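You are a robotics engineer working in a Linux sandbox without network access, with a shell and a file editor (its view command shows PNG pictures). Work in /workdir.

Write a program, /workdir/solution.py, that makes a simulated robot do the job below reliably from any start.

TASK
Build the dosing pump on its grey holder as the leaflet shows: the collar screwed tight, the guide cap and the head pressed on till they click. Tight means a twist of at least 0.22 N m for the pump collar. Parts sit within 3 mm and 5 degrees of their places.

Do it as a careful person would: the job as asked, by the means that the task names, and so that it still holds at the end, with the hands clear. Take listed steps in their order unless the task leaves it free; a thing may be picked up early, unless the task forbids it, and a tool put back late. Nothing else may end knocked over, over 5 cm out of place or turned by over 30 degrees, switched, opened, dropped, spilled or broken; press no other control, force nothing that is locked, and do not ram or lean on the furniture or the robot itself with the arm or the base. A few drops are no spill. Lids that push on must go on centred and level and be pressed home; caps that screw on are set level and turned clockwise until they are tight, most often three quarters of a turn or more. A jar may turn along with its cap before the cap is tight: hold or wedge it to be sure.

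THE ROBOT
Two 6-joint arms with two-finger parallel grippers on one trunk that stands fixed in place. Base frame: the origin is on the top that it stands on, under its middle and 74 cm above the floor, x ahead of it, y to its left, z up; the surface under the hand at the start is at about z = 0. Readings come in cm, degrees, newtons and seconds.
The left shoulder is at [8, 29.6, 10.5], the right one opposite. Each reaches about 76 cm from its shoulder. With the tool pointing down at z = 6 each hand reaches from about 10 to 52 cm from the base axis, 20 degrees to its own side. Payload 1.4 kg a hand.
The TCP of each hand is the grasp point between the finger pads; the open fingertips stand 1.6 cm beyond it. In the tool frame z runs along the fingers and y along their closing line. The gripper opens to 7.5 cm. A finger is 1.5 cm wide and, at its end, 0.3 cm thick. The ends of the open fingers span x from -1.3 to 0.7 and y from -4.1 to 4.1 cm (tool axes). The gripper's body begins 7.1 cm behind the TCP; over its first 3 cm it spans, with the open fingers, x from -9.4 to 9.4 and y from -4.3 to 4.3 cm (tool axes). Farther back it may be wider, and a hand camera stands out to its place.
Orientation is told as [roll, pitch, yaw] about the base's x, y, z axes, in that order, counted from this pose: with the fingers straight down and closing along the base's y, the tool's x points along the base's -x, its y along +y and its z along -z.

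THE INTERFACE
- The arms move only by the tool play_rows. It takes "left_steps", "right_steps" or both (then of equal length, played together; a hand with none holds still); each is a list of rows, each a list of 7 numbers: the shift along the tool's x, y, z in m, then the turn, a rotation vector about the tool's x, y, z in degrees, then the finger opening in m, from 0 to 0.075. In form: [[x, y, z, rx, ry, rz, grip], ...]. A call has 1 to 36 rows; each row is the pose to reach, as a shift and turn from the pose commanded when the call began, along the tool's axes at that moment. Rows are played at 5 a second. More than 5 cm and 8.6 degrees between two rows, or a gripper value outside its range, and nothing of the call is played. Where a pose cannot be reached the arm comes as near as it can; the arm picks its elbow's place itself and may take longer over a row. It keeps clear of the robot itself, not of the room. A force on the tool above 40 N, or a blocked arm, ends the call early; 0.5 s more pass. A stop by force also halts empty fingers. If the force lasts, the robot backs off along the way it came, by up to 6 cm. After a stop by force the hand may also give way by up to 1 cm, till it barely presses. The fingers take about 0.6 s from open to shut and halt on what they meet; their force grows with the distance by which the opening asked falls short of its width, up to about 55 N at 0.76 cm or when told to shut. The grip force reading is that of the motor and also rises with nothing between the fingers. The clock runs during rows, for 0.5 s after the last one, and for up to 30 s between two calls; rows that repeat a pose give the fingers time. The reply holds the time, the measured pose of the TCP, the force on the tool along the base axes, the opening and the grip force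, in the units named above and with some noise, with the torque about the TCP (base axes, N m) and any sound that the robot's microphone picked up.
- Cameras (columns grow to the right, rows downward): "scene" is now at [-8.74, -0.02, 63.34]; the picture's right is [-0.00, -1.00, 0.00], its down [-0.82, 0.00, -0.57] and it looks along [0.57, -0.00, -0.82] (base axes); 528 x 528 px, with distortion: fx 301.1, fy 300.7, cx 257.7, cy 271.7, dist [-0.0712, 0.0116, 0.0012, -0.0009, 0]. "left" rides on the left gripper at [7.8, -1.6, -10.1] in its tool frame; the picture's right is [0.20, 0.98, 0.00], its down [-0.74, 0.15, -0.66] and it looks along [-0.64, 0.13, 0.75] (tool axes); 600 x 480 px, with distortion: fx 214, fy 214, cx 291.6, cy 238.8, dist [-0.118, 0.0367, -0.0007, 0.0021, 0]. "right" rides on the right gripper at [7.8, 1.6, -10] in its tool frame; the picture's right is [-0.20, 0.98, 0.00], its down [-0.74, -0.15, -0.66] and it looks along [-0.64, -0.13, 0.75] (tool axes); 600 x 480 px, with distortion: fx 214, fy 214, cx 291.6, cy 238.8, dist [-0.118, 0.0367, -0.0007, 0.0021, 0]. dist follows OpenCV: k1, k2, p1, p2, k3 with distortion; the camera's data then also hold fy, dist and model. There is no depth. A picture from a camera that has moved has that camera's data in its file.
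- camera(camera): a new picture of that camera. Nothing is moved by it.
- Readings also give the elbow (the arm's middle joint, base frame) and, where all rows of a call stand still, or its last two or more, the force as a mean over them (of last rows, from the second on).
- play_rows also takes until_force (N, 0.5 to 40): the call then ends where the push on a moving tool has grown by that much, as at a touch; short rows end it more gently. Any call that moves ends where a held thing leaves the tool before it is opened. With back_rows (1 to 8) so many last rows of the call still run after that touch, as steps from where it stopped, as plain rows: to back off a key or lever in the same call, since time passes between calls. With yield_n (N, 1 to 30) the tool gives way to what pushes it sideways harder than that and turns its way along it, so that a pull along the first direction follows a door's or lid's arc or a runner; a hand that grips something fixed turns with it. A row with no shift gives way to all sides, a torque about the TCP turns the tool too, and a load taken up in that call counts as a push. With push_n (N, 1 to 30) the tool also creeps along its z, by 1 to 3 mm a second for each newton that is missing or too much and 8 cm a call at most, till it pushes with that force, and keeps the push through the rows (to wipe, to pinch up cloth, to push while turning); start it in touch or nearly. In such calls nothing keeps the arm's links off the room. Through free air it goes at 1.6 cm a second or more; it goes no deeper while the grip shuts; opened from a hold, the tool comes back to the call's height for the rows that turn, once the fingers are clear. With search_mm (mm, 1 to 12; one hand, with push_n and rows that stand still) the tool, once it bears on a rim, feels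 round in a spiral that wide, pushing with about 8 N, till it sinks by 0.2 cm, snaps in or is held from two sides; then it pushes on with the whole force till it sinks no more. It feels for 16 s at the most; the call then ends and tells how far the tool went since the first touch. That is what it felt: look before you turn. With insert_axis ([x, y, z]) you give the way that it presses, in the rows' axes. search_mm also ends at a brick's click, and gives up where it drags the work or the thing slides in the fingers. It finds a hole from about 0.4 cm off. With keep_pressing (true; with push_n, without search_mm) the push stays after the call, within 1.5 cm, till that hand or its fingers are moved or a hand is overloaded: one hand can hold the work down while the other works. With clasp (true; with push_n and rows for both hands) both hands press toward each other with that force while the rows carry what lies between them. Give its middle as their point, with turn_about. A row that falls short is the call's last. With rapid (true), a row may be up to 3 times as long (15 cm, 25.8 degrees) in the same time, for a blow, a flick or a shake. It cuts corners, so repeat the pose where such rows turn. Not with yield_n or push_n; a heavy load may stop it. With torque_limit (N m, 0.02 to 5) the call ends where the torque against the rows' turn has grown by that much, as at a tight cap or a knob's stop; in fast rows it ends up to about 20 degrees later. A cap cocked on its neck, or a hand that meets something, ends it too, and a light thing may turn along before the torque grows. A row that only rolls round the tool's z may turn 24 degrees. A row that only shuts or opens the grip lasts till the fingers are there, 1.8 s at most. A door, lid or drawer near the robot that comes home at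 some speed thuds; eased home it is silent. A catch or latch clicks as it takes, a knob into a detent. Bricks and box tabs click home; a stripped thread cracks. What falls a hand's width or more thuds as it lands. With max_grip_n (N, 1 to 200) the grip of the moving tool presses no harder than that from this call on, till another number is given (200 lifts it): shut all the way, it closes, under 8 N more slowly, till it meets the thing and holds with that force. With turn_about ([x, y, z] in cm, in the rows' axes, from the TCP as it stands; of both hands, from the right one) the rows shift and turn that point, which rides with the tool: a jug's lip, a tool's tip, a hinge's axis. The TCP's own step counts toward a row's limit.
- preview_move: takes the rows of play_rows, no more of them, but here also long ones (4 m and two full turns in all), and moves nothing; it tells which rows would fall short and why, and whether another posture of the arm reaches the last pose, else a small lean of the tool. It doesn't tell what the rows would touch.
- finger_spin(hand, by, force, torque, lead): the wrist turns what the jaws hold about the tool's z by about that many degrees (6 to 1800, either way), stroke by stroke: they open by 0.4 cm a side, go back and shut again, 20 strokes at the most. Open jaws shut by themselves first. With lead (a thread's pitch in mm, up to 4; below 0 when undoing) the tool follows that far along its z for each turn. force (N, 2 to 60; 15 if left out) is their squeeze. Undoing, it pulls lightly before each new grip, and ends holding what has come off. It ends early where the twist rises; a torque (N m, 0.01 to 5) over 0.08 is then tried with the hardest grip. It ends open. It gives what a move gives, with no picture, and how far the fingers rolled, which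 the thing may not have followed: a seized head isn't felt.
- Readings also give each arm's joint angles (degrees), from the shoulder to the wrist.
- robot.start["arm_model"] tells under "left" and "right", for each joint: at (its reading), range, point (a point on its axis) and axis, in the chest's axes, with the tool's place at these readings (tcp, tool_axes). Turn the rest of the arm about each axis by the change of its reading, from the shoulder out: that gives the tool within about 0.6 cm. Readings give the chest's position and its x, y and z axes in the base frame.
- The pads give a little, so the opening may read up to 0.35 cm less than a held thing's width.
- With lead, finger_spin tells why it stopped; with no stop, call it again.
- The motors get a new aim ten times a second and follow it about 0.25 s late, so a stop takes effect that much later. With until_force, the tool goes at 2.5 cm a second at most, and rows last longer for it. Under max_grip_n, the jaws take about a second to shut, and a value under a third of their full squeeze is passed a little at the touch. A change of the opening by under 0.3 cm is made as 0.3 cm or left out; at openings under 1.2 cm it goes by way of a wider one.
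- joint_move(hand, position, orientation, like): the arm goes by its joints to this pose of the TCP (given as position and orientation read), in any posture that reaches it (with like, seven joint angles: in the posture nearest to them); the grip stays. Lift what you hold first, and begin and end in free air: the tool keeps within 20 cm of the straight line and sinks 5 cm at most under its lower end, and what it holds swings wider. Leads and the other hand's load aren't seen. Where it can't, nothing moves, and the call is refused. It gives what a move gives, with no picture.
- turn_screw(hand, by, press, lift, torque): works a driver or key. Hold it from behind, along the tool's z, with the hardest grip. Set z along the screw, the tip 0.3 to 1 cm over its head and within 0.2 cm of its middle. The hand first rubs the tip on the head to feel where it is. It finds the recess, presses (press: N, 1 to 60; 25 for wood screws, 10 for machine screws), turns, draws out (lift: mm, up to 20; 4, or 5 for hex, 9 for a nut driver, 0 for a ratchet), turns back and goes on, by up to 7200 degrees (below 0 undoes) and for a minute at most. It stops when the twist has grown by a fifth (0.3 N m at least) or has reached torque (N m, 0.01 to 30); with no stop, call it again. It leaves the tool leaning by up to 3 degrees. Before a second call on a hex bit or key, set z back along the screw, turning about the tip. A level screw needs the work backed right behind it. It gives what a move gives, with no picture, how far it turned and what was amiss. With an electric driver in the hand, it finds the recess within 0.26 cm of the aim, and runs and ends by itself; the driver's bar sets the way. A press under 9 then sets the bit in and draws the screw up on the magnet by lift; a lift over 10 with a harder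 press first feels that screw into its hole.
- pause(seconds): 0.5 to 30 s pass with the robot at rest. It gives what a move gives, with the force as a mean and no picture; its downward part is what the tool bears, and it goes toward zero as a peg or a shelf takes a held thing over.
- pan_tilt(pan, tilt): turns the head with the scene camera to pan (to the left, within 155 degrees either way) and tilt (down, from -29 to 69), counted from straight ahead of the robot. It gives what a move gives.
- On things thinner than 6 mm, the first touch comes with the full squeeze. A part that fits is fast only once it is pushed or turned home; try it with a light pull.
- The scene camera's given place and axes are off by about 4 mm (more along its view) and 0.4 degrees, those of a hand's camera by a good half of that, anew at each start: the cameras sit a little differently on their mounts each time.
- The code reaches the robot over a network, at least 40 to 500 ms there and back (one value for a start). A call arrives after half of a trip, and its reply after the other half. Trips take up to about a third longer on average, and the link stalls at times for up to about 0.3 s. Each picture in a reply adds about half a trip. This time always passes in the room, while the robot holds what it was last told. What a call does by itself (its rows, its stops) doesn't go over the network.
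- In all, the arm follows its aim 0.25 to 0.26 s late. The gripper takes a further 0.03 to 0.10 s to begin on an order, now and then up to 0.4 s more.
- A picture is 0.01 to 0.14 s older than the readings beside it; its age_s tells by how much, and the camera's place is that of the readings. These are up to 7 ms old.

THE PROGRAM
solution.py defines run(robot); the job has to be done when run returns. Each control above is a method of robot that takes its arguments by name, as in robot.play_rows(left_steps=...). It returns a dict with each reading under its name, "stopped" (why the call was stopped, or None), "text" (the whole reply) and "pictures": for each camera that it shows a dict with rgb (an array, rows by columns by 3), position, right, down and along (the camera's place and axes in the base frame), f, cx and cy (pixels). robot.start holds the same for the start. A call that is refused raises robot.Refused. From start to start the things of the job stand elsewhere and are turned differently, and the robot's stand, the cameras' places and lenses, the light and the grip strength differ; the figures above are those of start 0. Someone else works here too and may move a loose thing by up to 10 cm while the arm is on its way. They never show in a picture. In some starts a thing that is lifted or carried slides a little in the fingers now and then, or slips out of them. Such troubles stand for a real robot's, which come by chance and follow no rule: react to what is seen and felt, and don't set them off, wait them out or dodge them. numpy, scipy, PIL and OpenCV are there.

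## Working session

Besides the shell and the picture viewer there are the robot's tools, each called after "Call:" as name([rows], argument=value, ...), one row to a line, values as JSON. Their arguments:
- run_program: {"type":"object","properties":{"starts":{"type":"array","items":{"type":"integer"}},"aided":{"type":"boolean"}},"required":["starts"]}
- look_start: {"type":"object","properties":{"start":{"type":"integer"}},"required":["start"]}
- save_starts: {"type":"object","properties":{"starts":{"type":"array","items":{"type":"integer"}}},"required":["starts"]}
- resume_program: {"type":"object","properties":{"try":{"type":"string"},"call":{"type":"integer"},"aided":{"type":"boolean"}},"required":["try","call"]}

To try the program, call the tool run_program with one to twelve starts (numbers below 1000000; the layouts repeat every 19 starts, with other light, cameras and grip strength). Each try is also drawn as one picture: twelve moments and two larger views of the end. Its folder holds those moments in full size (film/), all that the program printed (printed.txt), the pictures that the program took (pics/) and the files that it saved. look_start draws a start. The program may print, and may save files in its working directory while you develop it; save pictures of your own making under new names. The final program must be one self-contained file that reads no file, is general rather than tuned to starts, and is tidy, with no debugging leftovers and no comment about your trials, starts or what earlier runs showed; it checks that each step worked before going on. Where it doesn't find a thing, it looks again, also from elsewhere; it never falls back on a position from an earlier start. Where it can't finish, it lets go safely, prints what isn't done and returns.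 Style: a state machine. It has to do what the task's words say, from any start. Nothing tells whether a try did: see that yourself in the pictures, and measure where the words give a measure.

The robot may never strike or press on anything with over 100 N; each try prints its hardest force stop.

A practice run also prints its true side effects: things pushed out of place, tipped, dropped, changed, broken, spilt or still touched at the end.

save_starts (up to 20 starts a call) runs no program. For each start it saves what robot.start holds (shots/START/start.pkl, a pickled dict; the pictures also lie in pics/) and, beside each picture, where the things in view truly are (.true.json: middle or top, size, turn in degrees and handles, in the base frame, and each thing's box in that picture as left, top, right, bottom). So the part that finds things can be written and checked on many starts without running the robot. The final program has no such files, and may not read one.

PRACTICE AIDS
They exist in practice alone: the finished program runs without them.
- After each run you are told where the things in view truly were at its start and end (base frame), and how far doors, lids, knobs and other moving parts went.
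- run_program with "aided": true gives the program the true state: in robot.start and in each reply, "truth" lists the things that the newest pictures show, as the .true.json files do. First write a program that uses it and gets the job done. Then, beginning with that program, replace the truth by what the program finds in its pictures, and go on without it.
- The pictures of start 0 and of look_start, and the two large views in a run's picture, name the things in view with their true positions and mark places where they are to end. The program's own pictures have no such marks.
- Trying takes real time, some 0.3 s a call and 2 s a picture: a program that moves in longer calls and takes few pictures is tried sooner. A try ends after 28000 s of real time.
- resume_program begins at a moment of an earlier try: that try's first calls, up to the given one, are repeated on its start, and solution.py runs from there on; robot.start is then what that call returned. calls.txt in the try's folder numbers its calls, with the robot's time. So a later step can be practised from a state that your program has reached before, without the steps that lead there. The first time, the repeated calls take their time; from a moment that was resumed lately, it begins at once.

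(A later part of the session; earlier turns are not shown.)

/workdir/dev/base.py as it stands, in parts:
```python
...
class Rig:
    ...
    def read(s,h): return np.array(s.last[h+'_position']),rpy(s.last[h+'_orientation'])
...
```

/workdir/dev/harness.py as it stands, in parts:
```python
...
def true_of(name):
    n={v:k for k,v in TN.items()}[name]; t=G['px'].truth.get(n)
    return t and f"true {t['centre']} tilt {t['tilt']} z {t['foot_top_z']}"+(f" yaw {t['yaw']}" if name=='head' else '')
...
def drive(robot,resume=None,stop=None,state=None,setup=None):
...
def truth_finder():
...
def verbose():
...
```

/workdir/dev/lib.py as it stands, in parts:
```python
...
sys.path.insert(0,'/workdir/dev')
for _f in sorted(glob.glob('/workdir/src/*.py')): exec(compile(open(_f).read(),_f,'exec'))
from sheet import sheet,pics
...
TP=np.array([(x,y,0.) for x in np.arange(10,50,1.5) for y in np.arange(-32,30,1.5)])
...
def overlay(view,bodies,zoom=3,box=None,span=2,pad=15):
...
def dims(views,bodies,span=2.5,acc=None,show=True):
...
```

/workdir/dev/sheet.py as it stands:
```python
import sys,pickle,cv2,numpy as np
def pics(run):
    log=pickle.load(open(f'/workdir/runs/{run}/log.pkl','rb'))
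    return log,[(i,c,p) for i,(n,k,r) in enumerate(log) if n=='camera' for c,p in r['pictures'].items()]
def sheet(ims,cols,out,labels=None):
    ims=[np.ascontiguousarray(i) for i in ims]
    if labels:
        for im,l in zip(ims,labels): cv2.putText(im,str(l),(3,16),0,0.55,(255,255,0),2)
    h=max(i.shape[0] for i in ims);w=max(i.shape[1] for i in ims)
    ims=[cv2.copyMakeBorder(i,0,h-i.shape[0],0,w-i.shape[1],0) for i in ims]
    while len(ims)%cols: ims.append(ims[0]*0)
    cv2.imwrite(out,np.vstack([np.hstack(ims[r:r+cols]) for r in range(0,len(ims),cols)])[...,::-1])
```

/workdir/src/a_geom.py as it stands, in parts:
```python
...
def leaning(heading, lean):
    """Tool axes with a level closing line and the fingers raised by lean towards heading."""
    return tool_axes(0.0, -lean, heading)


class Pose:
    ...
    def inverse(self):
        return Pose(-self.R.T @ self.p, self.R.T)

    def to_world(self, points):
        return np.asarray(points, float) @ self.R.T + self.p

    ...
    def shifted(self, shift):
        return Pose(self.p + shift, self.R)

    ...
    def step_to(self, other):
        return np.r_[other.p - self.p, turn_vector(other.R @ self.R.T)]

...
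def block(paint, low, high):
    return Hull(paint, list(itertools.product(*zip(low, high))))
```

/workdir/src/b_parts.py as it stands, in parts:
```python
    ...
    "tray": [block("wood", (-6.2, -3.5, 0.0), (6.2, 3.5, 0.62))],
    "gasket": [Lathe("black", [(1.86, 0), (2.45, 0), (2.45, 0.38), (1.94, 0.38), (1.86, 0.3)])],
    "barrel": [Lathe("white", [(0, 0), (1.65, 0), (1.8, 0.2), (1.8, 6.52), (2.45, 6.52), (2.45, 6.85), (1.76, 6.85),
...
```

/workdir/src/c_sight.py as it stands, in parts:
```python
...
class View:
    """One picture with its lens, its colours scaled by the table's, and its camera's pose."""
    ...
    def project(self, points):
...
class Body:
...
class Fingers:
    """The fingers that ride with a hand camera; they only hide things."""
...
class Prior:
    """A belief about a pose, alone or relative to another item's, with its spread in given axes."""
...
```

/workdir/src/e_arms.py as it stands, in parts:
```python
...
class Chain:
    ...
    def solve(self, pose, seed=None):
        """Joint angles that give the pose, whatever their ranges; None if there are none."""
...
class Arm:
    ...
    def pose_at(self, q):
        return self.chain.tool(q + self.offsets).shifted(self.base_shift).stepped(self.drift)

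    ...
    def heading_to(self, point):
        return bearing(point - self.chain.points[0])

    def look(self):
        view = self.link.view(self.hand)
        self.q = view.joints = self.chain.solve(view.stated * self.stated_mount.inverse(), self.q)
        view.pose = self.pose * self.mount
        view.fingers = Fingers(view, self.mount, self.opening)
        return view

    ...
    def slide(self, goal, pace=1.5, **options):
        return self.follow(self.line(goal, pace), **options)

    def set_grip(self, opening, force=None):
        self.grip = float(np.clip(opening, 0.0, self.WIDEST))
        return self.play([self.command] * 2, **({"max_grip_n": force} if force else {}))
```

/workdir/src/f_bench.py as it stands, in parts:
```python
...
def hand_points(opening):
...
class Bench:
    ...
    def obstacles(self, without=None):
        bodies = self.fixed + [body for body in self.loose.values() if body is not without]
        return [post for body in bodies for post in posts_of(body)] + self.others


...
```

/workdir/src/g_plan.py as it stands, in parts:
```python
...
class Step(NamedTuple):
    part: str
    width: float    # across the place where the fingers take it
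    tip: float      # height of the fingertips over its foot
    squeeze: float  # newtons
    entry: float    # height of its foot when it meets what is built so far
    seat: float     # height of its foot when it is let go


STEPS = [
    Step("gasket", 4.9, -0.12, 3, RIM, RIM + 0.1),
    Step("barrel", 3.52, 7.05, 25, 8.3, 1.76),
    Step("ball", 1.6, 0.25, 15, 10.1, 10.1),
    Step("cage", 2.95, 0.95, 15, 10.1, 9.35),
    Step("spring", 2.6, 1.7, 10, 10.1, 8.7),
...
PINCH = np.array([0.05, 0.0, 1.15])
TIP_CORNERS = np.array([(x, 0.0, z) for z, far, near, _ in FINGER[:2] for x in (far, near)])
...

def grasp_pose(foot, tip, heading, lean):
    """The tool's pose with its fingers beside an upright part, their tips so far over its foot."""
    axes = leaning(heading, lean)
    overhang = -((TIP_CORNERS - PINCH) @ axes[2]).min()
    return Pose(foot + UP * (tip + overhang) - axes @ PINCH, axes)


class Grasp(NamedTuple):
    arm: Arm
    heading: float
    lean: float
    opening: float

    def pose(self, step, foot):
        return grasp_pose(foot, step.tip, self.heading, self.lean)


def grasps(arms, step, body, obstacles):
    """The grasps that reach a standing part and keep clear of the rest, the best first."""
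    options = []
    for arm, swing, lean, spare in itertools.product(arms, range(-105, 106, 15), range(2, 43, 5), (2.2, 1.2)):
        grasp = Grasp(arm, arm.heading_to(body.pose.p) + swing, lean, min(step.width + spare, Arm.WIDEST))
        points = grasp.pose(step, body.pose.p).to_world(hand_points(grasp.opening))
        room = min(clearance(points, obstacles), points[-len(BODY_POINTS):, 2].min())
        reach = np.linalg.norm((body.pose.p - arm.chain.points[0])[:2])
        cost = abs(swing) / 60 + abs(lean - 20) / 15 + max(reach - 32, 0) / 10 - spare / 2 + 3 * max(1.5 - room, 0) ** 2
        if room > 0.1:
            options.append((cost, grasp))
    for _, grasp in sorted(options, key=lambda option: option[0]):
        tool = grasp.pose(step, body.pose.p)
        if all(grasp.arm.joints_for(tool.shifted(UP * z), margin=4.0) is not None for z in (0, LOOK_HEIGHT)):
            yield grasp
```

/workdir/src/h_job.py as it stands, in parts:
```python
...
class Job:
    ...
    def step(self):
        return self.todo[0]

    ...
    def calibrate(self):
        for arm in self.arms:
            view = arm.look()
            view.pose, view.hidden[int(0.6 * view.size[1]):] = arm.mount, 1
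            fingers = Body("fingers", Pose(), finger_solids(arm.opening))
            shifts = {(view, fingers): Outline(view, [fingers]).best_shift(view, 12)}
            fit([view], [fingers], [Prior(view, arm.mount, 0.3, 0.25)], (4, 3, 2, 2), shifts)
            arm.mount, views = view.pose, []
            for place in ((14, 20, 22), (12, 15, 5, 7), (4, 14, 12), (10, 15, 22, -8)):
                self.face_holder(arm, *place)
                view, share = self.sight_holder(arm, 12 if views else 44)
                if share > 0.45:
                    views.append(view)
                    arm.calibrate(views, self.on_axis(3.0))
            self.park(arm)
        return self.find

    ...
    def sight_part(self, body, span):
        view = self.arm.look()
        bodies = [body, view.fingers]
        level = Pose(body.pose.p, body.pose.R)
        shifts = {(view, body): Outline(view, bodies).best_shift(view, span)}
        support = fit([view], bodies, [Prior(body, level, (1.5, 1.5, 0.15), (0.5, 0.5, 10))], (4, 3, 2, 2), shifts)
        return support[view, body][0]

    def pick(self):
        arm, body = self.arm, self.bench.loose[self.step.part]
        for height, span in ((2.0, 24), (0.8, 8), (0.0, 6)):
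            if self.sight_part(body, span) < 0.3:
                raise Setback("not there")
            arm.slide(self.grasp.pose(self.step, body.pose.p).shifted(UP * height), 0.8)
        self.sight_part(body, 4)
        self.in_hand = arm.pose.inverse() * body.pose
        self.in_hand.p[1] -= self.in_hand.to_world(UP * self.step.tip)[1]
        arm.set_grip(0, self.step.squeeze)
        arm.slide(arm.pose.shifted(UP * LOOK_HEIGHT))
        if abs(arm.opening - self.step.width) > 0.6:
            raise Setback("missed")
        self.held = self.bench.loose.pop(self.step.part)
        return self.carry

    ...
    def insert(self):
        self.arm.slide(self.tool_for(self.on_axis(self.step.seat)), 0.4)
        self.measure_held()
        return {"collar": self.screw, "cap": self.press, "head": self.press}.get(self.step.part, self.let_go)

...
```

View /workdir/view/a.png

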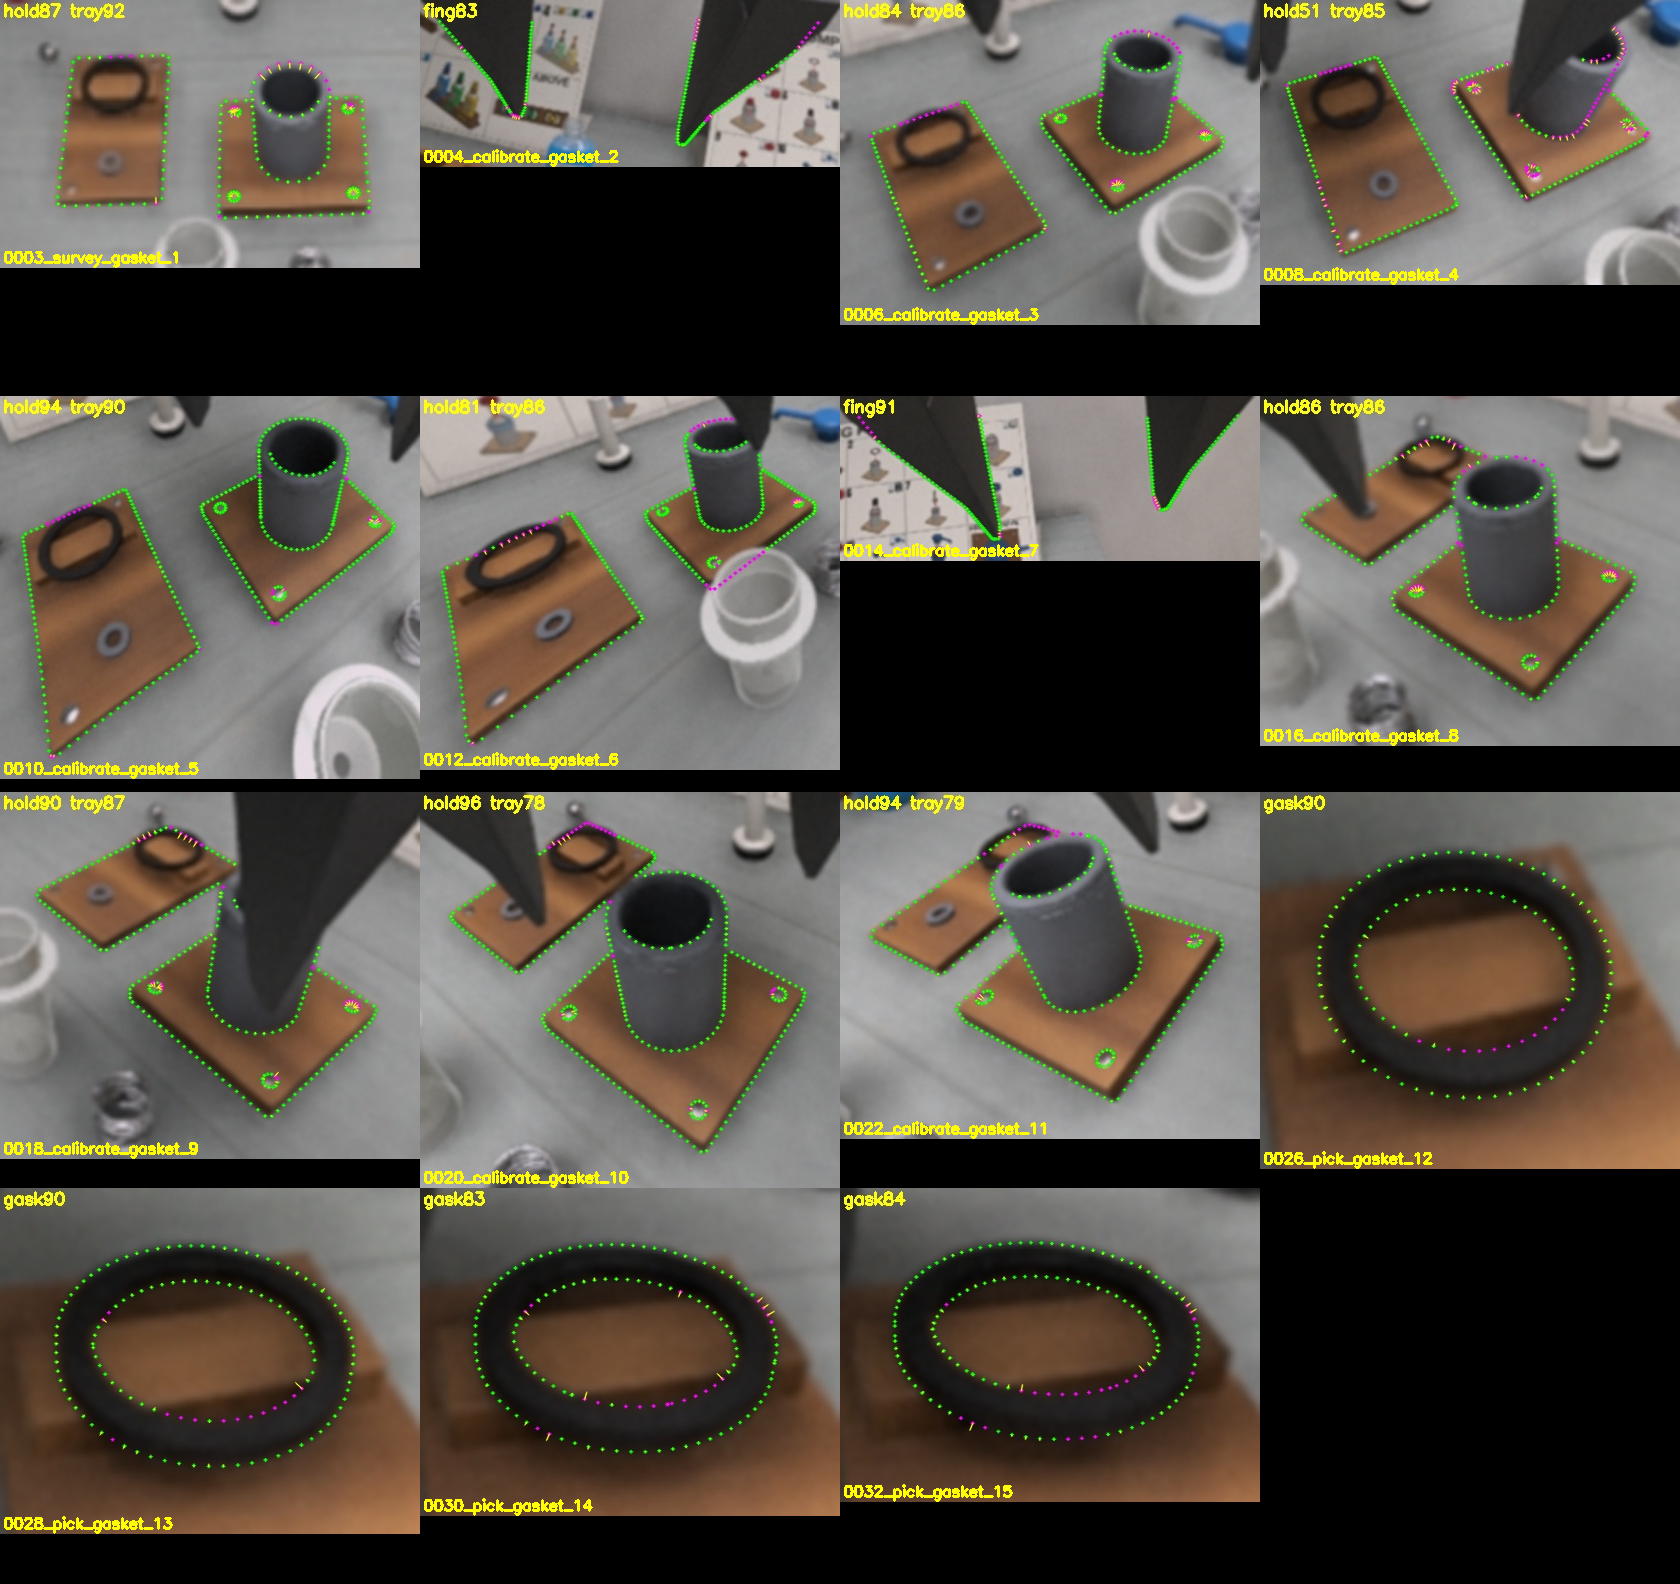

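```bash
cd /workdir; cat >> dev/lib.py <<'E'
def load(run,ck=None):
    d=glob.glob(f'/workdir/runs/{run}*')[0]; log={n:(name,k,r) for n,name,k,r in pickle.load(open(d+'/log.pkl','rb'))}
    cks=sorted(int(f.split('/')[-1][:-4]) for f in glob.glob(d+'/ck/*.pkl'))
    job=pickle.load(open(f'{d}/ck/{ck if ck is not None else cks[-1]}.pkl','rb'))[0]
    return log,job
def view_at(log,job,n):
    name,k,r=log[n]; c=k['camera']; v=View(r['pictures'][c],TP)
    if c!='scene':
        a=[a for a in job.arms if a.hand==c][0]; v.joints=a.chain.solve(v.stated*a.stated_mount.inverse()); v.pose=a.pose_at(v.joints)*a.mount
        o=next((log[m][2][c+'_opening'] for m in range(n,0,-1) if m in log and c+'_opening' in log[m][2]),7.5); v.fingers=Fingers(v,a.mount,o)
    return v
def raw(log,ns,out='/workdir/view/a.png',cols=3,box=None,zoom=1):
    ims=[]
    for n in ns:
        c=log[n][1]['camera']; im=log[n][2]['pictures'][c]['rgb']; im=im if c=='scene' else im[::-1,::-1]
        if box: im=im[box[1]:box[3],box[0]:box[2]]
        ims.append(cv2.resize(np.ascontiguousarray(im),None,fx=zoom,fy=zoom,interpolation=cv2.INTER_CUBIC))
    sheet(ims,cols,out,[f"{n} {log[n][1]['camera']}" for n in ns])
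E
cd dev; python - <<'E'
from lib import *
log,job=load('009'); ims=[]
for n in (10,26,30,20):
    v=view_at(log,job,n); fit([v],job.bench.fixed+[v.fingers],[Prior(v,v.pose,.5,1)])
    T=job.bench.tray.pose
    im=np.clip(v.colour*260,0,255).astype(np.uint8); c=v.project(T.to_world([2.6,0,1.2])).astype(int); r=60 if n>25 and n!=20 else 35
    r=int(r*1.2); im=cv2.resize(im[c[1]-r:c[1]+r,c[0]-r:c[0]+r],(600,600),interpolation=cv2.INTER_CUBIC)
    for p in itertools.product((1.6,3.6),(-3.1,3.1),(.62,1.66)):
        u=(v.project(T.to_world(p))-(c-r)+.5)*300/r; cv2.circle(im,tuple(u.astype(int)),3,(0,255,0),-1)
    ims.append(im[::-1,::-1])
sheet(ims,2,'/workdir/view/a.png')
E
```

```text
(no output)
```

View /workdir/view/a.png

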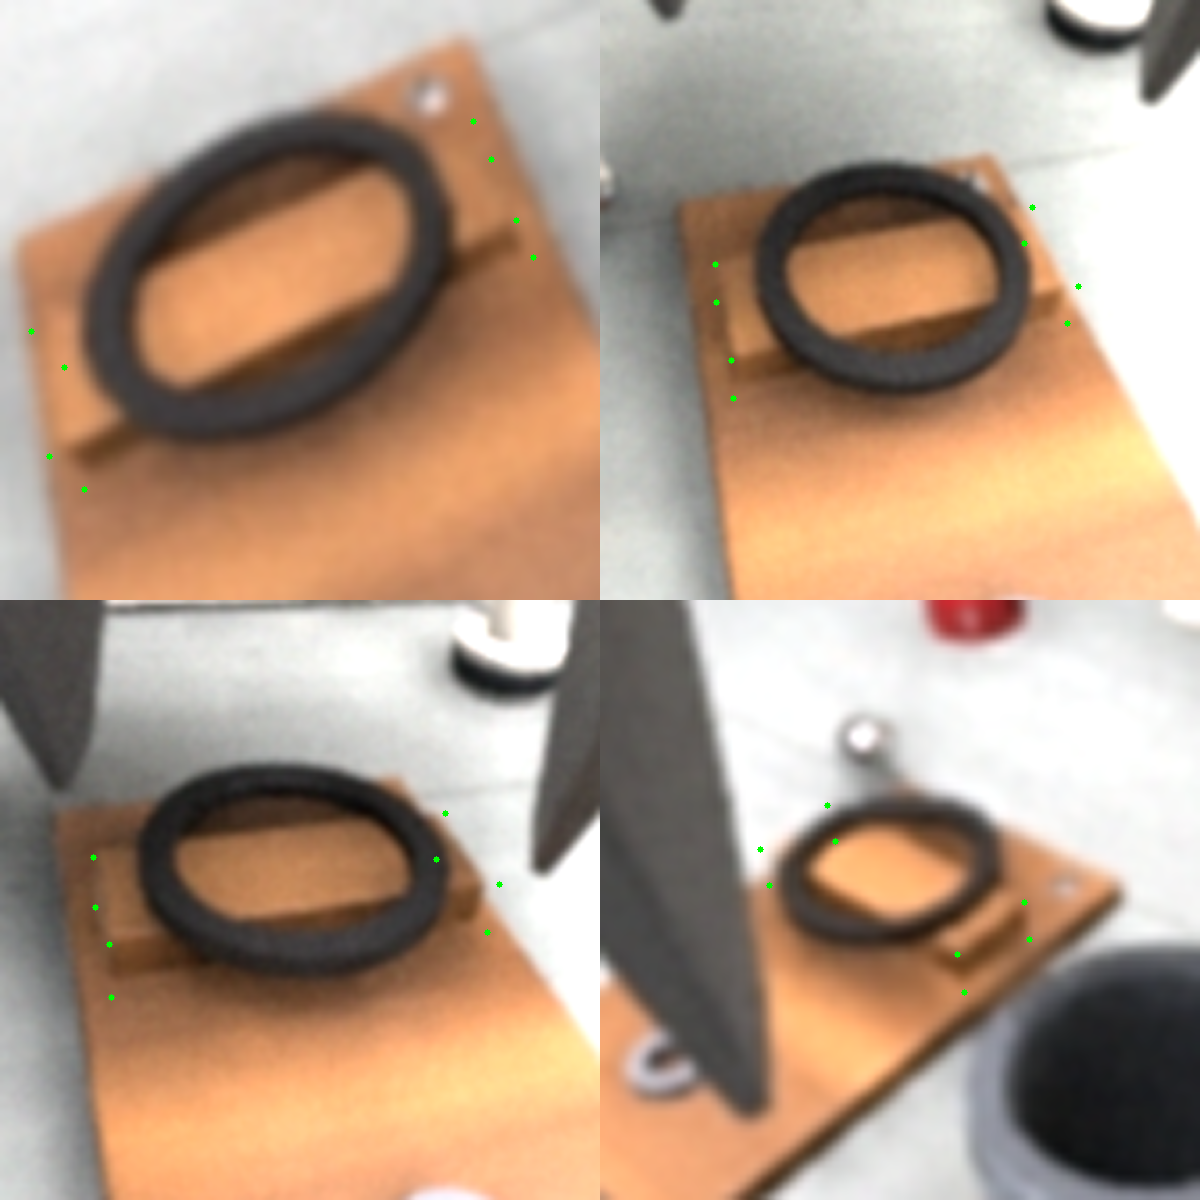

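```bash
cd /workdir; python - <<'E'
def sub(p,a,b):
    p='/workdir/src/'+p; s=open(p).read(); assert a in s,(p,a); open(p,'w').write(s.replace(a,b))
sub('b_parts.py','''    "gasket": [Lathe''','''    "bar": [block("wood", (1.55, -3.0, 0.62), (3.55, 3.0, 1.66))],
    "gasket": [Lathe''')
sub('f_bench.py','''        return [post for body in bodies''','''        if self.tray:
            bodies.append(Body("bar", self.tray.pose))
        return [post for body in bodies''')
sub('g_plan.py','''to_world(hand_points(grasp.opening))''','''to_world(swept[spare])''')
sub('g_plan.py','''    options = []
    for arm, swing, lean, spare in itertools.product(arms, range(-105, 106, 15), range(2, 43, 5), (2.2, 1.2)):''','''    options = []
    swept = {spare: np.vstack([hand_points(step.width), hand_points(min(step.width + spare, Arm.WIDEST))])
             for spare in (2.2, 1.2)}
    for arm, swing, lean, spare in itertools.product(arms, range(-105, 106, 15), range(2, 43, 5), swept):''')
sub('g_plan.py','Step("gasket", 4.9, -0.12','Step("gasket", 4.9, -0.2')
sub('h_job.py','((14, 20, 22), (12, 15, 5, 7), (4, 14, 12), (10, 15, 22, -8))','((14, 20, 22), (5, 18, 16, 8), (3, 13, 10), (5, 18, 22, -8))')
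E
cat > dev/sub.py <<'E'
def sub(p,a,b):
    p='/workdir/src/'+p; s=open(p).read(); assert s.count(a)==1,(p,s.count(a),a); open(p,'w').write(s.replace(a,b))
E
```

```text
(no output)
```

Call:
run_program(starts=[4], aided=true)

```text
start 4: the program ran to its end; ended at 58 s after 34 calls; force stops 0; side effects: dp gasket is still touched; picture: runs/010_start4/film.png
truly, at the start (base frame, cm): gasket middle [38.7, 12.5, 1.9], turned -90.0 degrees; pump barrel middle [21.9, 5.8, 4.2], turned -36.0 degrees; valve ball middle [42.7, 17.9, 0.8], turned 176.0 degrees; ball cage middle [49.9, 21.1, 0.9], turned 158.0 degrees; pump spring middle [23.1, -0.9, 1.5], turned 117.0 degrees; piston middle [47.1, 3.7, 3.8], turned 70.0 degrees; pump collar middle [36.8, -25.5, 1.1], turned 90.0 degrees; guide cap middle [47.3, -26.0, 1.0], turned 104.0 degrees; pump head middle [37.9, -13.9, 1.5], turned 24.0 degrees; blue dish soap bottle middle [41.0, 35.0, 6.9], turned -83.0 degrees; green screw cap middle [30.5, 36.0, 1.8], turned -90.0 degrees; blue nozzle middle [27.5, 42.0, 0.9], turned -90.0 degrees; yellow nozzle middle [28.5, 48.0, 0.9], turned -90.0 degrees; leaflet middle [62.0, -5.0, 13.3], turned -91.0 degrees; green dust cover middle [27.5, 55.0, 1.3], turned -90.0 degrees; leaflet middle [61.9, 59.0, 13.3], turned -90.0 degrees
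truly, at the end (base frame, cm): gasket middle [38.5, 12.4, 6.0], turned -90.0 degrees; pump barrel middle [21.9, 5.8, 4.2], turned -36.0 degrees; valve ball middle [42.7, 17.9, 0.8], turned 176.0 degrees; ball cage middle [49.9, 21.1, 0.9], turned 158.0 degrees; pump spring middle [23.1, -0.9, 1.5], turned 117.0 degrees; piston middle [47.1, 3.7, 3.8], turned 70.0 degrees; pump collar middle [36.8, -25.5, 1.1], turned 90.0 degrees; guide cap middle [47.3, -26.0, 1.0], turned 104.0 degrees; pump head middle [37.9, -13.9, 1.5], turned 24.0 degrees; blue dish soap bottle middle [41.0, 35.0, 6.9], turned -83.0 degrees; green screw cap middle [30.5, 36.0, 1.8], turned -90.0 degrees; leaflet middle [62.0, -5.0, 13.3], turned -91.0 degrees; green dust cover middle [27.5, 55.0, 1.3], turned -90.0 degrees
== 0 t=0.0 cpu=1 start_gasket
== 2 t=5.9 cpu=1 survey_gasket
holder [32.79 -0.26  0.  ] -0.37732741398581093 tray [ 3.09 12.46 -0.  ] -0.23783464113390937
== 3 t=5.9 cpu=1 calibrate_gasket
  cal left [-0.   -0.52  1.23 -0.43  0.65  1.59] [-0.13 -0.01 -0.01] max 0.5 mount [-0.06  0.07  0.09]
  cal left [ 0.8  -0.71  1.23 -0.05  0.79  2.36] [ 0.29  0.03 -0.01] max 1.0 mount [-0.06  0.07  0.09]
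  cal left [ 0.42 -0.55  1.05  0.01  0.67  2.1 ] [ 0.19 -0.08 -0.03] max 1.1 mount [-0.06  0.07  0.09]
  cal left [ 0.56 -0.5   1.03  0.05  0.74  2.26] [ 0.22 -0.03 -0.02] max 1.3 mount [-0.06  0.07  0.09]
  cal right [ 1.41 -0.77  0.95 -0.03  1.83  0.1 ] [-0.16  0.02 -0.01] max 0.6 mount [-0.06 -0.11  0.38]
  cal right [-0.11  0.37  0.08 -0.17  1.32 -1.23] [-0.83  0.07 -0.01] max 1.7 mount [-0.06 -0.11  0.38]
  cal right [ 0.43  0.24  0.14 -0.07  1.44 -0.74] [-0.52  0.02 -0.03] max 1.5 mount [-0.06 -0.11  0.38]
  cal right [ 0.57 -0.06  0.41 -0.07  1.38 -0.68] [-0.4   0.04 -0.04] max 1.3 mount [-0.06 -0.11  0.38]
== 23 t=38.9 cpu=4 find_gasket
== 24 t=38.9 cpu=4 approach_gasket
  grasp left [-73.18  22.     7.1 ] radial -28
== 25 t=45.1 cpu=6 pick_gasket
  part [38.25 12.39  1.66] sup 0.93 toolerr [0.36 0.36 4.53] true [38.7, 12.5, 1.9] tilt 0 z [1.7, 2.1]
     slide err [ 0.13  0.17 -0.09]
  part [38.22 12.33  1.57] sup 0.95 toolerr [0.04 0.32 1.98] true [38.7, 12.5, 1.9] tilt 0 z [1.7, 2.1]
     slide err [-0.01  0.02 -0.12]
  part [38.25 12.24  1.48] sup 0.90 toolerr [-0.14  0.23  0.75] true [38.7, 12.5, 1.9] tilt 0 z [1.7, 2.1]
     slide err [-0.02  0.01  0.02]
  part [38.24 12.24  1.47] sup 0.89 toolerr [-0.16  0.13 -0.01] true [38.7, 12.5, 1.9] tilt 0 z [1.7, 2.1]
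  grip (0, 3) 2.96 2.2
     slide err [-0.02 -0.09 -0.31]
Traceback (most recent call last):
  File "/workdir/dev/harness.py", line 53, in drive
    nxt=job.advance(getattr(job,name)) if hasattr(job,'advance') else getattr(job,name)()
                                                                      ~~~~~~~~~~~~~~~~~^^
  File "/workdir/src/h_job.py", line 146, in pick
    raise Setback("missed")
lib.Setback: missed
```

```bash
cd /workdir; cat > solution.py <<'E'
import sys
sys.path.insert(0,'/workdir/dev')
from harness import *
def run(robot):
    truth_finder(); verbose()
    def pick(self):
        arm, body = self.arm, self.bench.loose[self.step.part]
        for height, span in ((2.0, 24), (0.8, 8), (0.0, 6)):
            self.sight_part(body, span)
            arm.slide(self.grasp.pose(self.step, body.pose.p).shifted(UP * height), 0.8)
        for o in (5.4,5.0,4.7,4.4):
            arm.set_grip(o,200); arm.look()
        arm.slide(arm.pose.shifted(UP*4)); arm.look(); print(true_of('gasket'))
        for o in (4.0,3.5,3.0,4.4):
            arm.set_grip(o); arm.look(); print(true_of('gasket'))
    lib.Job.pick=pick
    drive(robot,('010',25))
E
```

```text
(no output)
```

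Call:
resume_program(try="010_start4", call=25, aided=true)

```text
start 4: the program ran to its end; ended at 68 s after 24 calls; force stops 0; side effects: none; picture: runs/011_start4/film.png
truly, at the start (base frame, cm): gasket middle [38.7, 12.5, 1.9], turned -90.0 degrees; pump barrel middle [21.9, 5.8, 4.2], turned -36.0 degrees; valve ball middle [42.7, 17.9, 0.8], turned 176.0 degrees; ball cage middle [49.9, 21.1, 0.9], turned 158.0 degrees; pump spring middle [23.1, -0.9, 1.5], turned 117.0 degrees; piston middle [47.1, 3.7, 3.8], turned 70.0 degrees; pump collar middle [36.8, -25.5, 1.1], turned 90.0 degrees; guide cap middle [47.3, -26.0, 1.0], turned 104.0 degrees; pump head middle [37.9, -13.9, 1.5], turned 24.0 degrees; blue dish soap bottle middle [41.0, 35.0, 6.9], turned -83.0 degrees; green screw cap middle [30.5, 36.0, 1.8], turned -90.0 degrees; blue nozzle middle [27.5, 42.0, 0.9], turned -90.0 degrees; yellow nozzle middle [28.5, 48.0, 0.9], turned -90.0 degrees; leaflet middle [62.0, -5.0, 13.3], turned -91.0 degrees; green dust cover middle [27.5, 55.0, 1.3], turned -90.0 degrees; leaflet middle [61.9, 59.0, 13.3], turned -90.0 degrees
truly, at the end (base frame, cm): gasket middle [38.8, 12.0, 1.9], turned -78.0 degrees; pump barrel middle [21.9, 5.8, 4.2], turned -36.0 degrees; valve ball middle [42.7, 17.9, 0.8], turned 176.0 degrees; ball cage middle [49.9, 21.1, 0.9], turned 158.0 degrees; pump spring middle [23.1, -0.9, 1.5], turned 117.0 degrees; piston middle [47.1, 3.7, 3.8], turned 70.0 degrees; pump collar middle [36.8, -25.5, 1.1], turned 90.0 degrees; guide cap middle [47.3, -26.0, 1.0], turned 104.0 degrees; pump head middle [37.9, -13.9, 1.5], turned 24.0 degrees; blue dish soap bottle middle [41.0, 35.0, 6.9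], turned -83.0 degrees; green screw cap middle [30.5, 36.0, 1.8], turned -90.0 degrees; leaflet middle [62.0, -5.0, 13.3], turned -91.0 degrees; green dust cover middle [27.5, 55.0, 1.3], turned -90.0 degrees
== 25 t=45.1 cpu=1 pick_gasket
  part [38.23 12.39  1.66] sup 0.93 toolerr [0.36 0.35 4.53] true [38.7, 12.5, 1.9] tilt 0 z [1.7, 2.1]
     slide err [ 0.16  0.13 -0.09]
  part [38.18 12.36  1.57] sup 0.92 toolerr [0.07 0.26 1.94] true [38.7, 12.5, 1.9] tilt 0 z [1.7, 2.1]
     slide err [ 0.02  0.04 -0.12]
  part [38.25 12.24  1.44] sup 0.90 toolerr [-0.18  0.29  0.77] true [38.7, 12.5, 1.9] tilt 0 z [1.7, 2.1]
     slide err [-0.04  0.12 -0.1 ]
  grip (5.4, 200) 5.4 0.0
  grip (5.0, 200) 5.0 0.1
  grip (4.7, 200) 4.72 0.6
  grip (4.4, 200) 4.44 0.3
     slide err [-0.03  0.   -0.21]
true [38.8, 12.0, 1.9] tilt 0 z [1.7, 2.1]
  grip (4.0,) 3.95 0.0
true [38.8, 12.0, 1.9] tilt 0 z [1.7, 2.1]
  grip (3.5,) 3.55 0.1
true [38.8, 12.0, 1.9] tilt 0 z [1.7, 2.1]
  grip (3.0,) 2.95 0.0
true [38.8, 12.0, 1.9] tilt 0 z [1.7, 2.1]
  grip (4.4,) 4.45 0.1
true [38.8, 12.0, 1.9] tilt 0 z [1.7, 2.1]
```

```bash
cd /workdir/dev; python - <<'E'
from lib import *
log,job=load('011'); ns=[n for n in log if log[n][0]=='camera']; print(ns)
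raw(log,ns[1:8],box=[190,130,430,300],zoom=2.3,cols=3)
E
```

```text
[26, 28, 30, 33, 35, 37, 39, 41, 43, 45, 47, 49]
```

View /workdir/view/a.png

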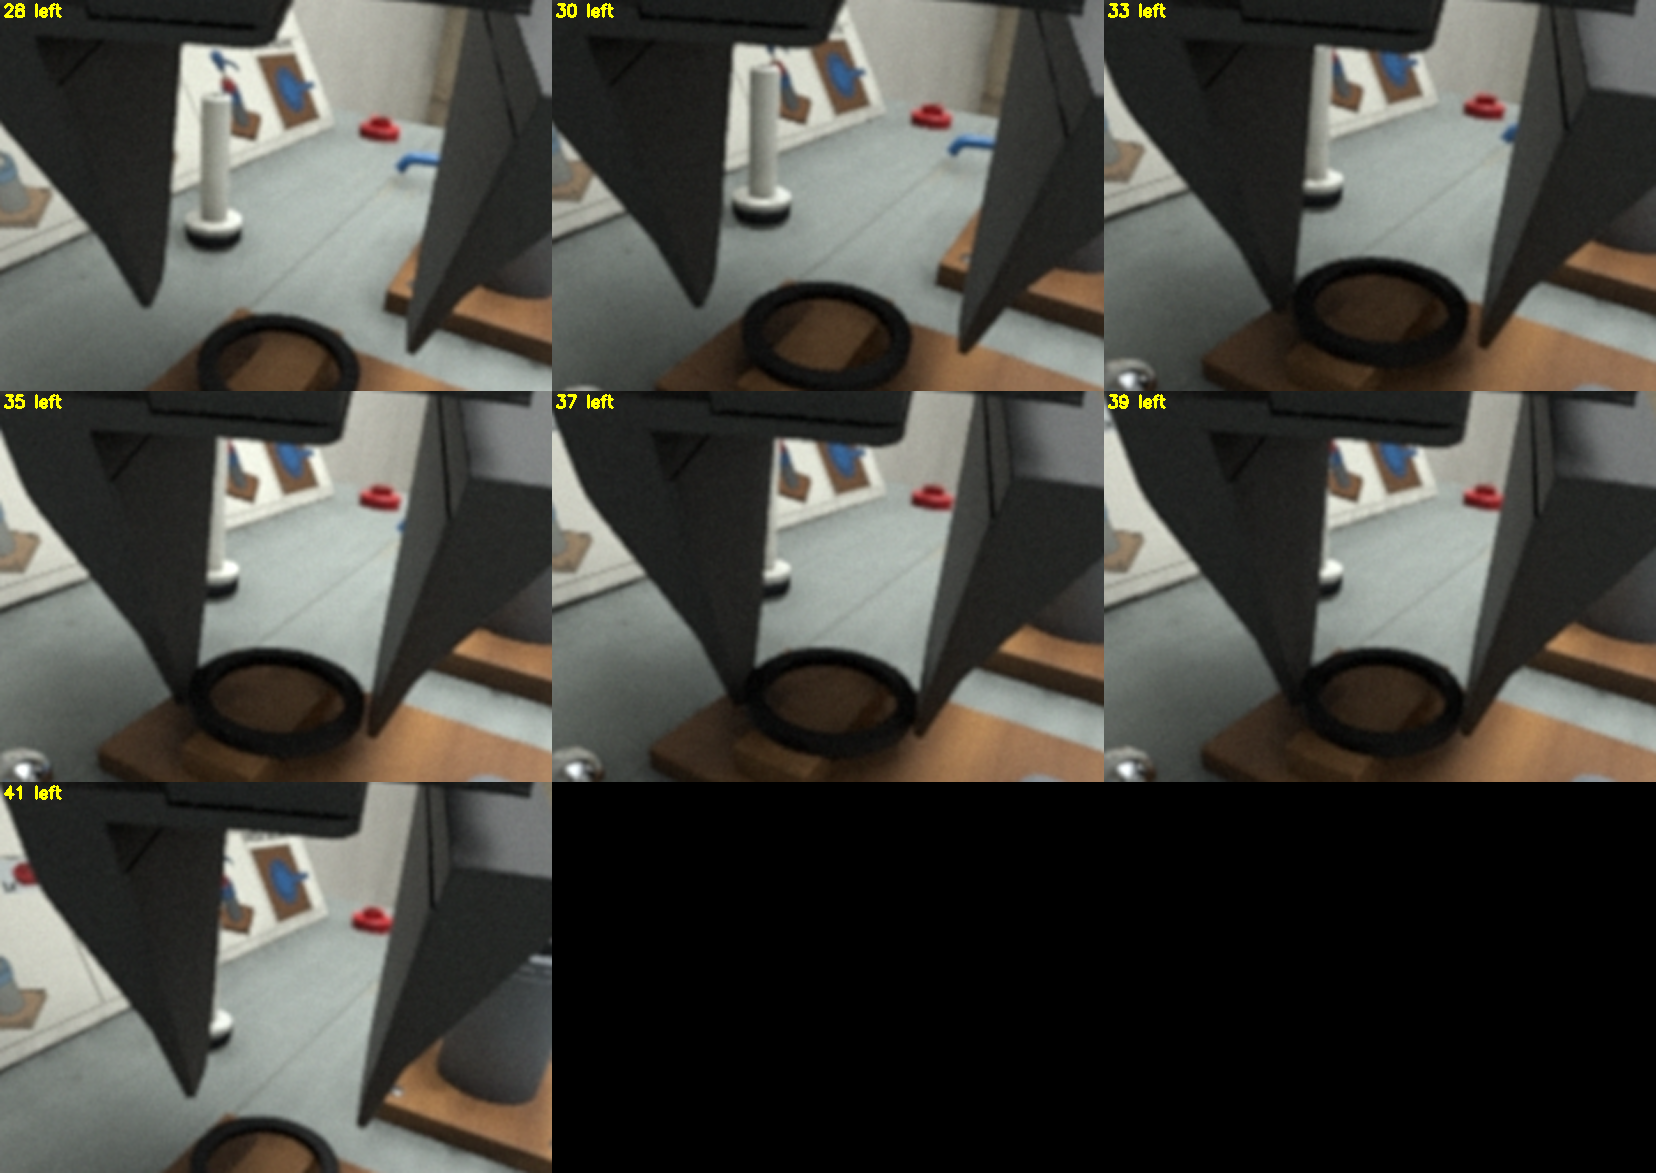

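```bash
cd /workdir/dev; python - <<'E'
from lib import *
log,job=load('011'); a=job.arms[0]; ims=[]
for n in (26,28,30,33,35,37,39,41):
    v=view_at(log,job,n); T0=v.pose*a.mount.inverse()
    g=Body('gasket',Pose([38.3,12.35,1.66]))
    bodies=job.bench.fixed+[g,v.fingers]
    s=fit([v],bodies,[Prior(v,v.pose,.5,1),Prior(g,g.pose,(1,1,.02),.1)],(8,6,4,3,2,2)); T=v.pose*a.mount.inverse()
    print(n,'tip',T.to_world([.45,0,1.68]),'pinch',T.to_world(PINCH),'drift',T0.step_to(T)*[1,1,1,57,57,57],'gasket',g.pose.p)
    if n in(30,37): ims.append(overlay(v,bodies,800)); acc=dims([v],bodies)
sheet(ims,2,'/workdir/view/a.png')
E
```

```text
26 tip [38.85 12.82  6.13] pinch [38.9  12.65  6.77] drift [ 0.31 -0.11  0.15  0.51  0.06  0.23] gasket [38.59 12.2   1.66]
28 tip [38.56 12.7   3.46] pinch [38.61 12.53  4.1 ] drift [ 0.36 -0.1   0.16  0.42 -0.13  0.17] gasket [38.59 12.21  1.65]
30 tip [38.37 12.59  2.16] pinch [38.42 12.42  2.8 ] drift [ 0.35 -0.12  0.16  0.31 -0.21  0.16] gasket [38.58 12.2   1.64]
gasket 0 circ 1.86 -0.0 49 dr,dz [-0.02  0.05] sd [0.05 0.05]
gasket 0 circ 1.94 0.38 16 dr,dz [0.01 0.  ] sd [0.13 0.12]
gasket 0 circ 2.45 -0.0 58 dr,dz [-0.01  0.  ] sd [0.03 0.04]
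gasket 0 circ 2.45 0.38 74 dr,dz [-0.01 -0.02] sd [0.02 0.03]
holder 1 circ 2.48 1.1 20 dr,dz [-0.01  0.03] sd [0.06 0.06]
holder 1 side 2.48 -1 13 dr,dz [0.01 0.  ] sd [0.03 0.18]
33 tip [38.39 12.5   1.21] pinch [38.44 12.34  1.85] drift [ 0.35 -0.15  0.1   0.25 -0.14  0.17] gasket [38.57 12.21  1.64]
35 tip [38.38 12.5   1.19] pinch [38.43 12.33  1.83] drift [ 0.35 -0.16  0.1   0.26 -0.14  0.16] gasket [38.55 12.2   1.64]
37 tip [38.37 12.51  1.2 ] pinch [38.42 12.34  1.84] drift [ 0.35 -0.15  0.11  0.28 -0.18  0.16] gasket [38.53 12.19  1.64]
gasket 0 circ 1.86 -0.0 53 dr,dz [0.02 0.01] sd [0.05 0.05]
gasket 0 circ 1.86 0.3 13 dr,dz [-0.01  0.02] sd [0.07 0.11]
gasket 0 circ 1.94 0.38 18 dr,dz [-0.01 -0.  ] sd [0.14 0.11]
gasket 0 circ 2.45 -0.0 37 dr,dz [-0.06 -0.03] sd [0.07 0.07]
gasket 0 circ 2.45 0.38 62 dr,dz [-0.1   0.02] sd [0.06 0.04]
holder 1 circ 2.48 1.1 29 dr,dz [0.01 0.05] sd [0.07 0.05]
holder 1 side 2.48 -1 36 dr,dz [0.02 0.  ] sd [0.02 0.18]
39 tip [38.36 12.48  1.15] pinch [38.41 12.31  1.79] drift [ 0.36 -0.18  0.08  0.27 -0.04  0.13] gasket [38.6  12.25  1.65]
41 tip [38.09 12.64  4.88] pinch [38.15 12.46  5.52] drift [ 0.28 -0.17  0.04  0.38 -0.    0.18] gasket [38.68 11.75  1.65]
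```

View /workdir/view/a.png

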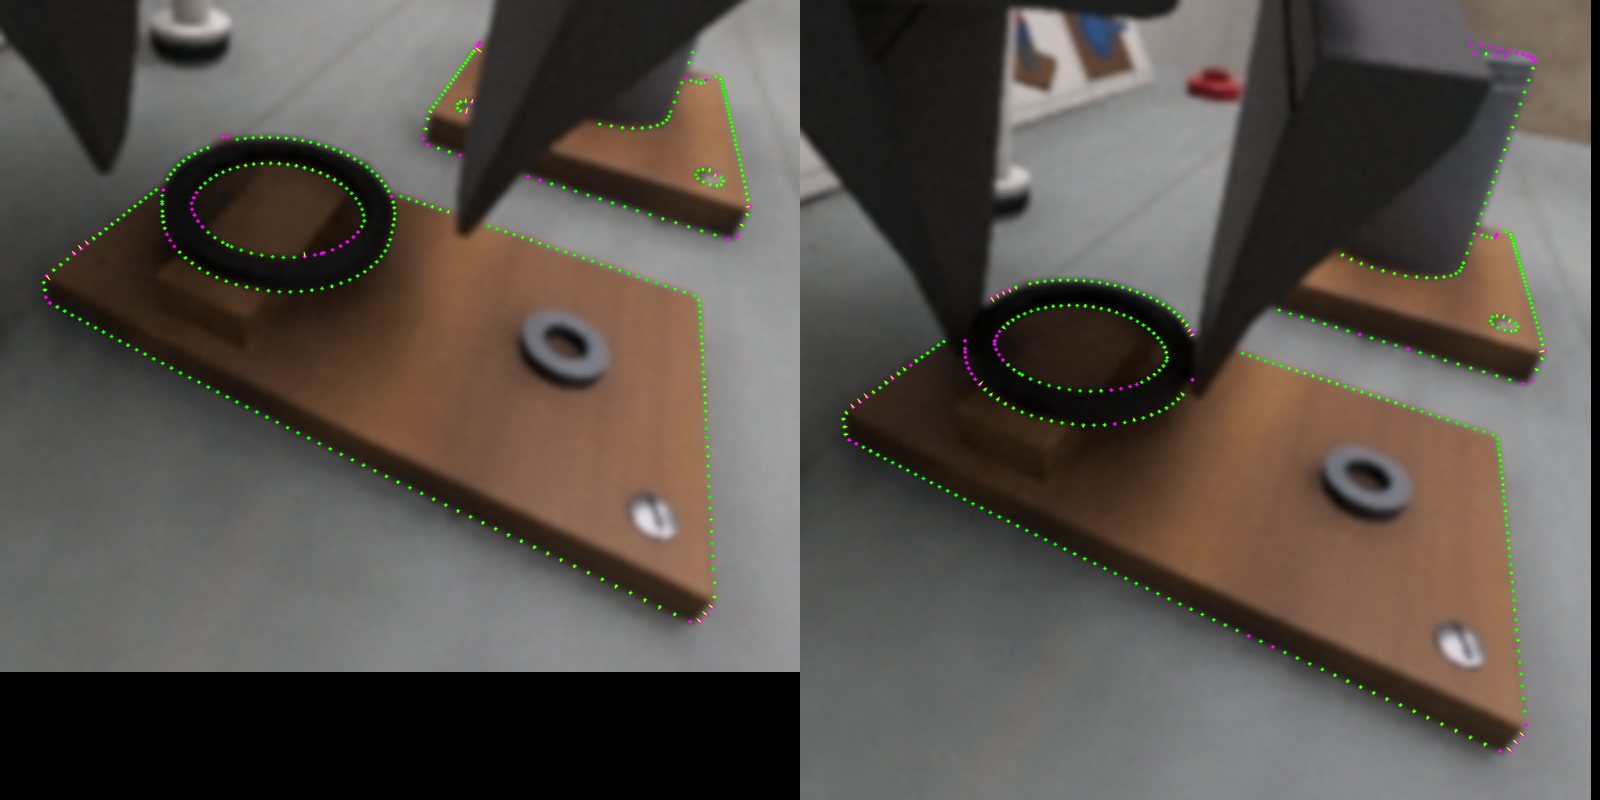

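```bash
cd /workdir/dev; python - <<'E'
from sub import sub
sub('g_plan.py','''    seat: float     # height of its foot when it is let go
''','''    seat: float     # height of its foot when it is let go
    aside: float = 0.0  # from its axis to the wall by which it is taken
''')
sub('g_plan.py','Step("gasket", 4.9, -0.2, 3, RIM, RIM + 0.1)','Step("gasket", 0.6, -0.2, 12, RIM + 0.2, RIM + 0.1, aside=2.15)')
sub('g_plan.py','''def grasp_pose(foot, tip, heading, lean):
    """The tool's pose with its fingers beside an upright part, their tips so far over its foot."""
    axes = leaning(heading, lean)
    overhang = -((TIP_CORNERS - PINCH) @ axes[2]).min()
    return Pose(foot + UP * (tip + overhang) - axes @ PINCH, axes)


''','')
sub('g_plan.py','''    opening: float

    def pose(self, step, foot):
        return grasp_pose(foot, step.tip, self.heading, self.lean)
''','''    opening: float
    aside: float

    def pose(self, step, foot):
        """The tool's pose with its fingers at an upright part."""
        axes = leaning(self.heading, self.lean)
        overhang = -((TIP_CORNERS - PINCH) @ axes[2]).min()
        return Pose(foot + UP * (step.tip + overhang) - axes @ (PINCH + [0, self.aside, 0]), axes)
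''')
sub('g_plan.py','''    for arm, swing, lean, spare in itertools.product(arms, range(-105, 106, 15), range(2, 43, 5), swept):
        grasp = Grasp(arm, arm.heading_to(body.pose.p) + swing, lean, min(step.width + spare, Arm.WIDEST))''','''    for arm, swing, lean, spare, aside in itertools.product(
            arms, range(-105, 106, 15), range(2, 43, 5), swept, {step.aside, -step.aside}):
        grasp = Grasp(arm, arm.heading_to(body.pose.p) + swing, lean, min(step.width + spare, Arm.WIDEST), aside)''')
sub('g_plan.py','for spare in (2.2, 1.2)}','for spare in (2.2, 1.4, 0.8)}')
sub('h_job.py','self.in_hand.p[1] -= self.in_hand.to_world(UP * self.step.tip)[1]','self.in_hand.p[1] += self.grasp.aside - self.in_hand.to_world(UP * self.step.tip)[1]')
sub('h_job.py','if abs(arm.opening - self.step.width) > 0.6:','if not -0.45 < arm.opening - self.step.width < 0.3:')
E
cd ..; cat > solution.py <<'E'
import sys
sys.path.insert(0,'/workdir/dev')
from harness import *
def run(robot):
    truth_finder(); verbose()
    def setup(j): j.todo=lib.STEPS[len(lib.STEPS)-len(j.todo):]
    drive(robot,('010',24),setup=setup,stop=lambda j,n:n=='find' and j.step.part=='ball')
E
```

```text
(no output)
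```

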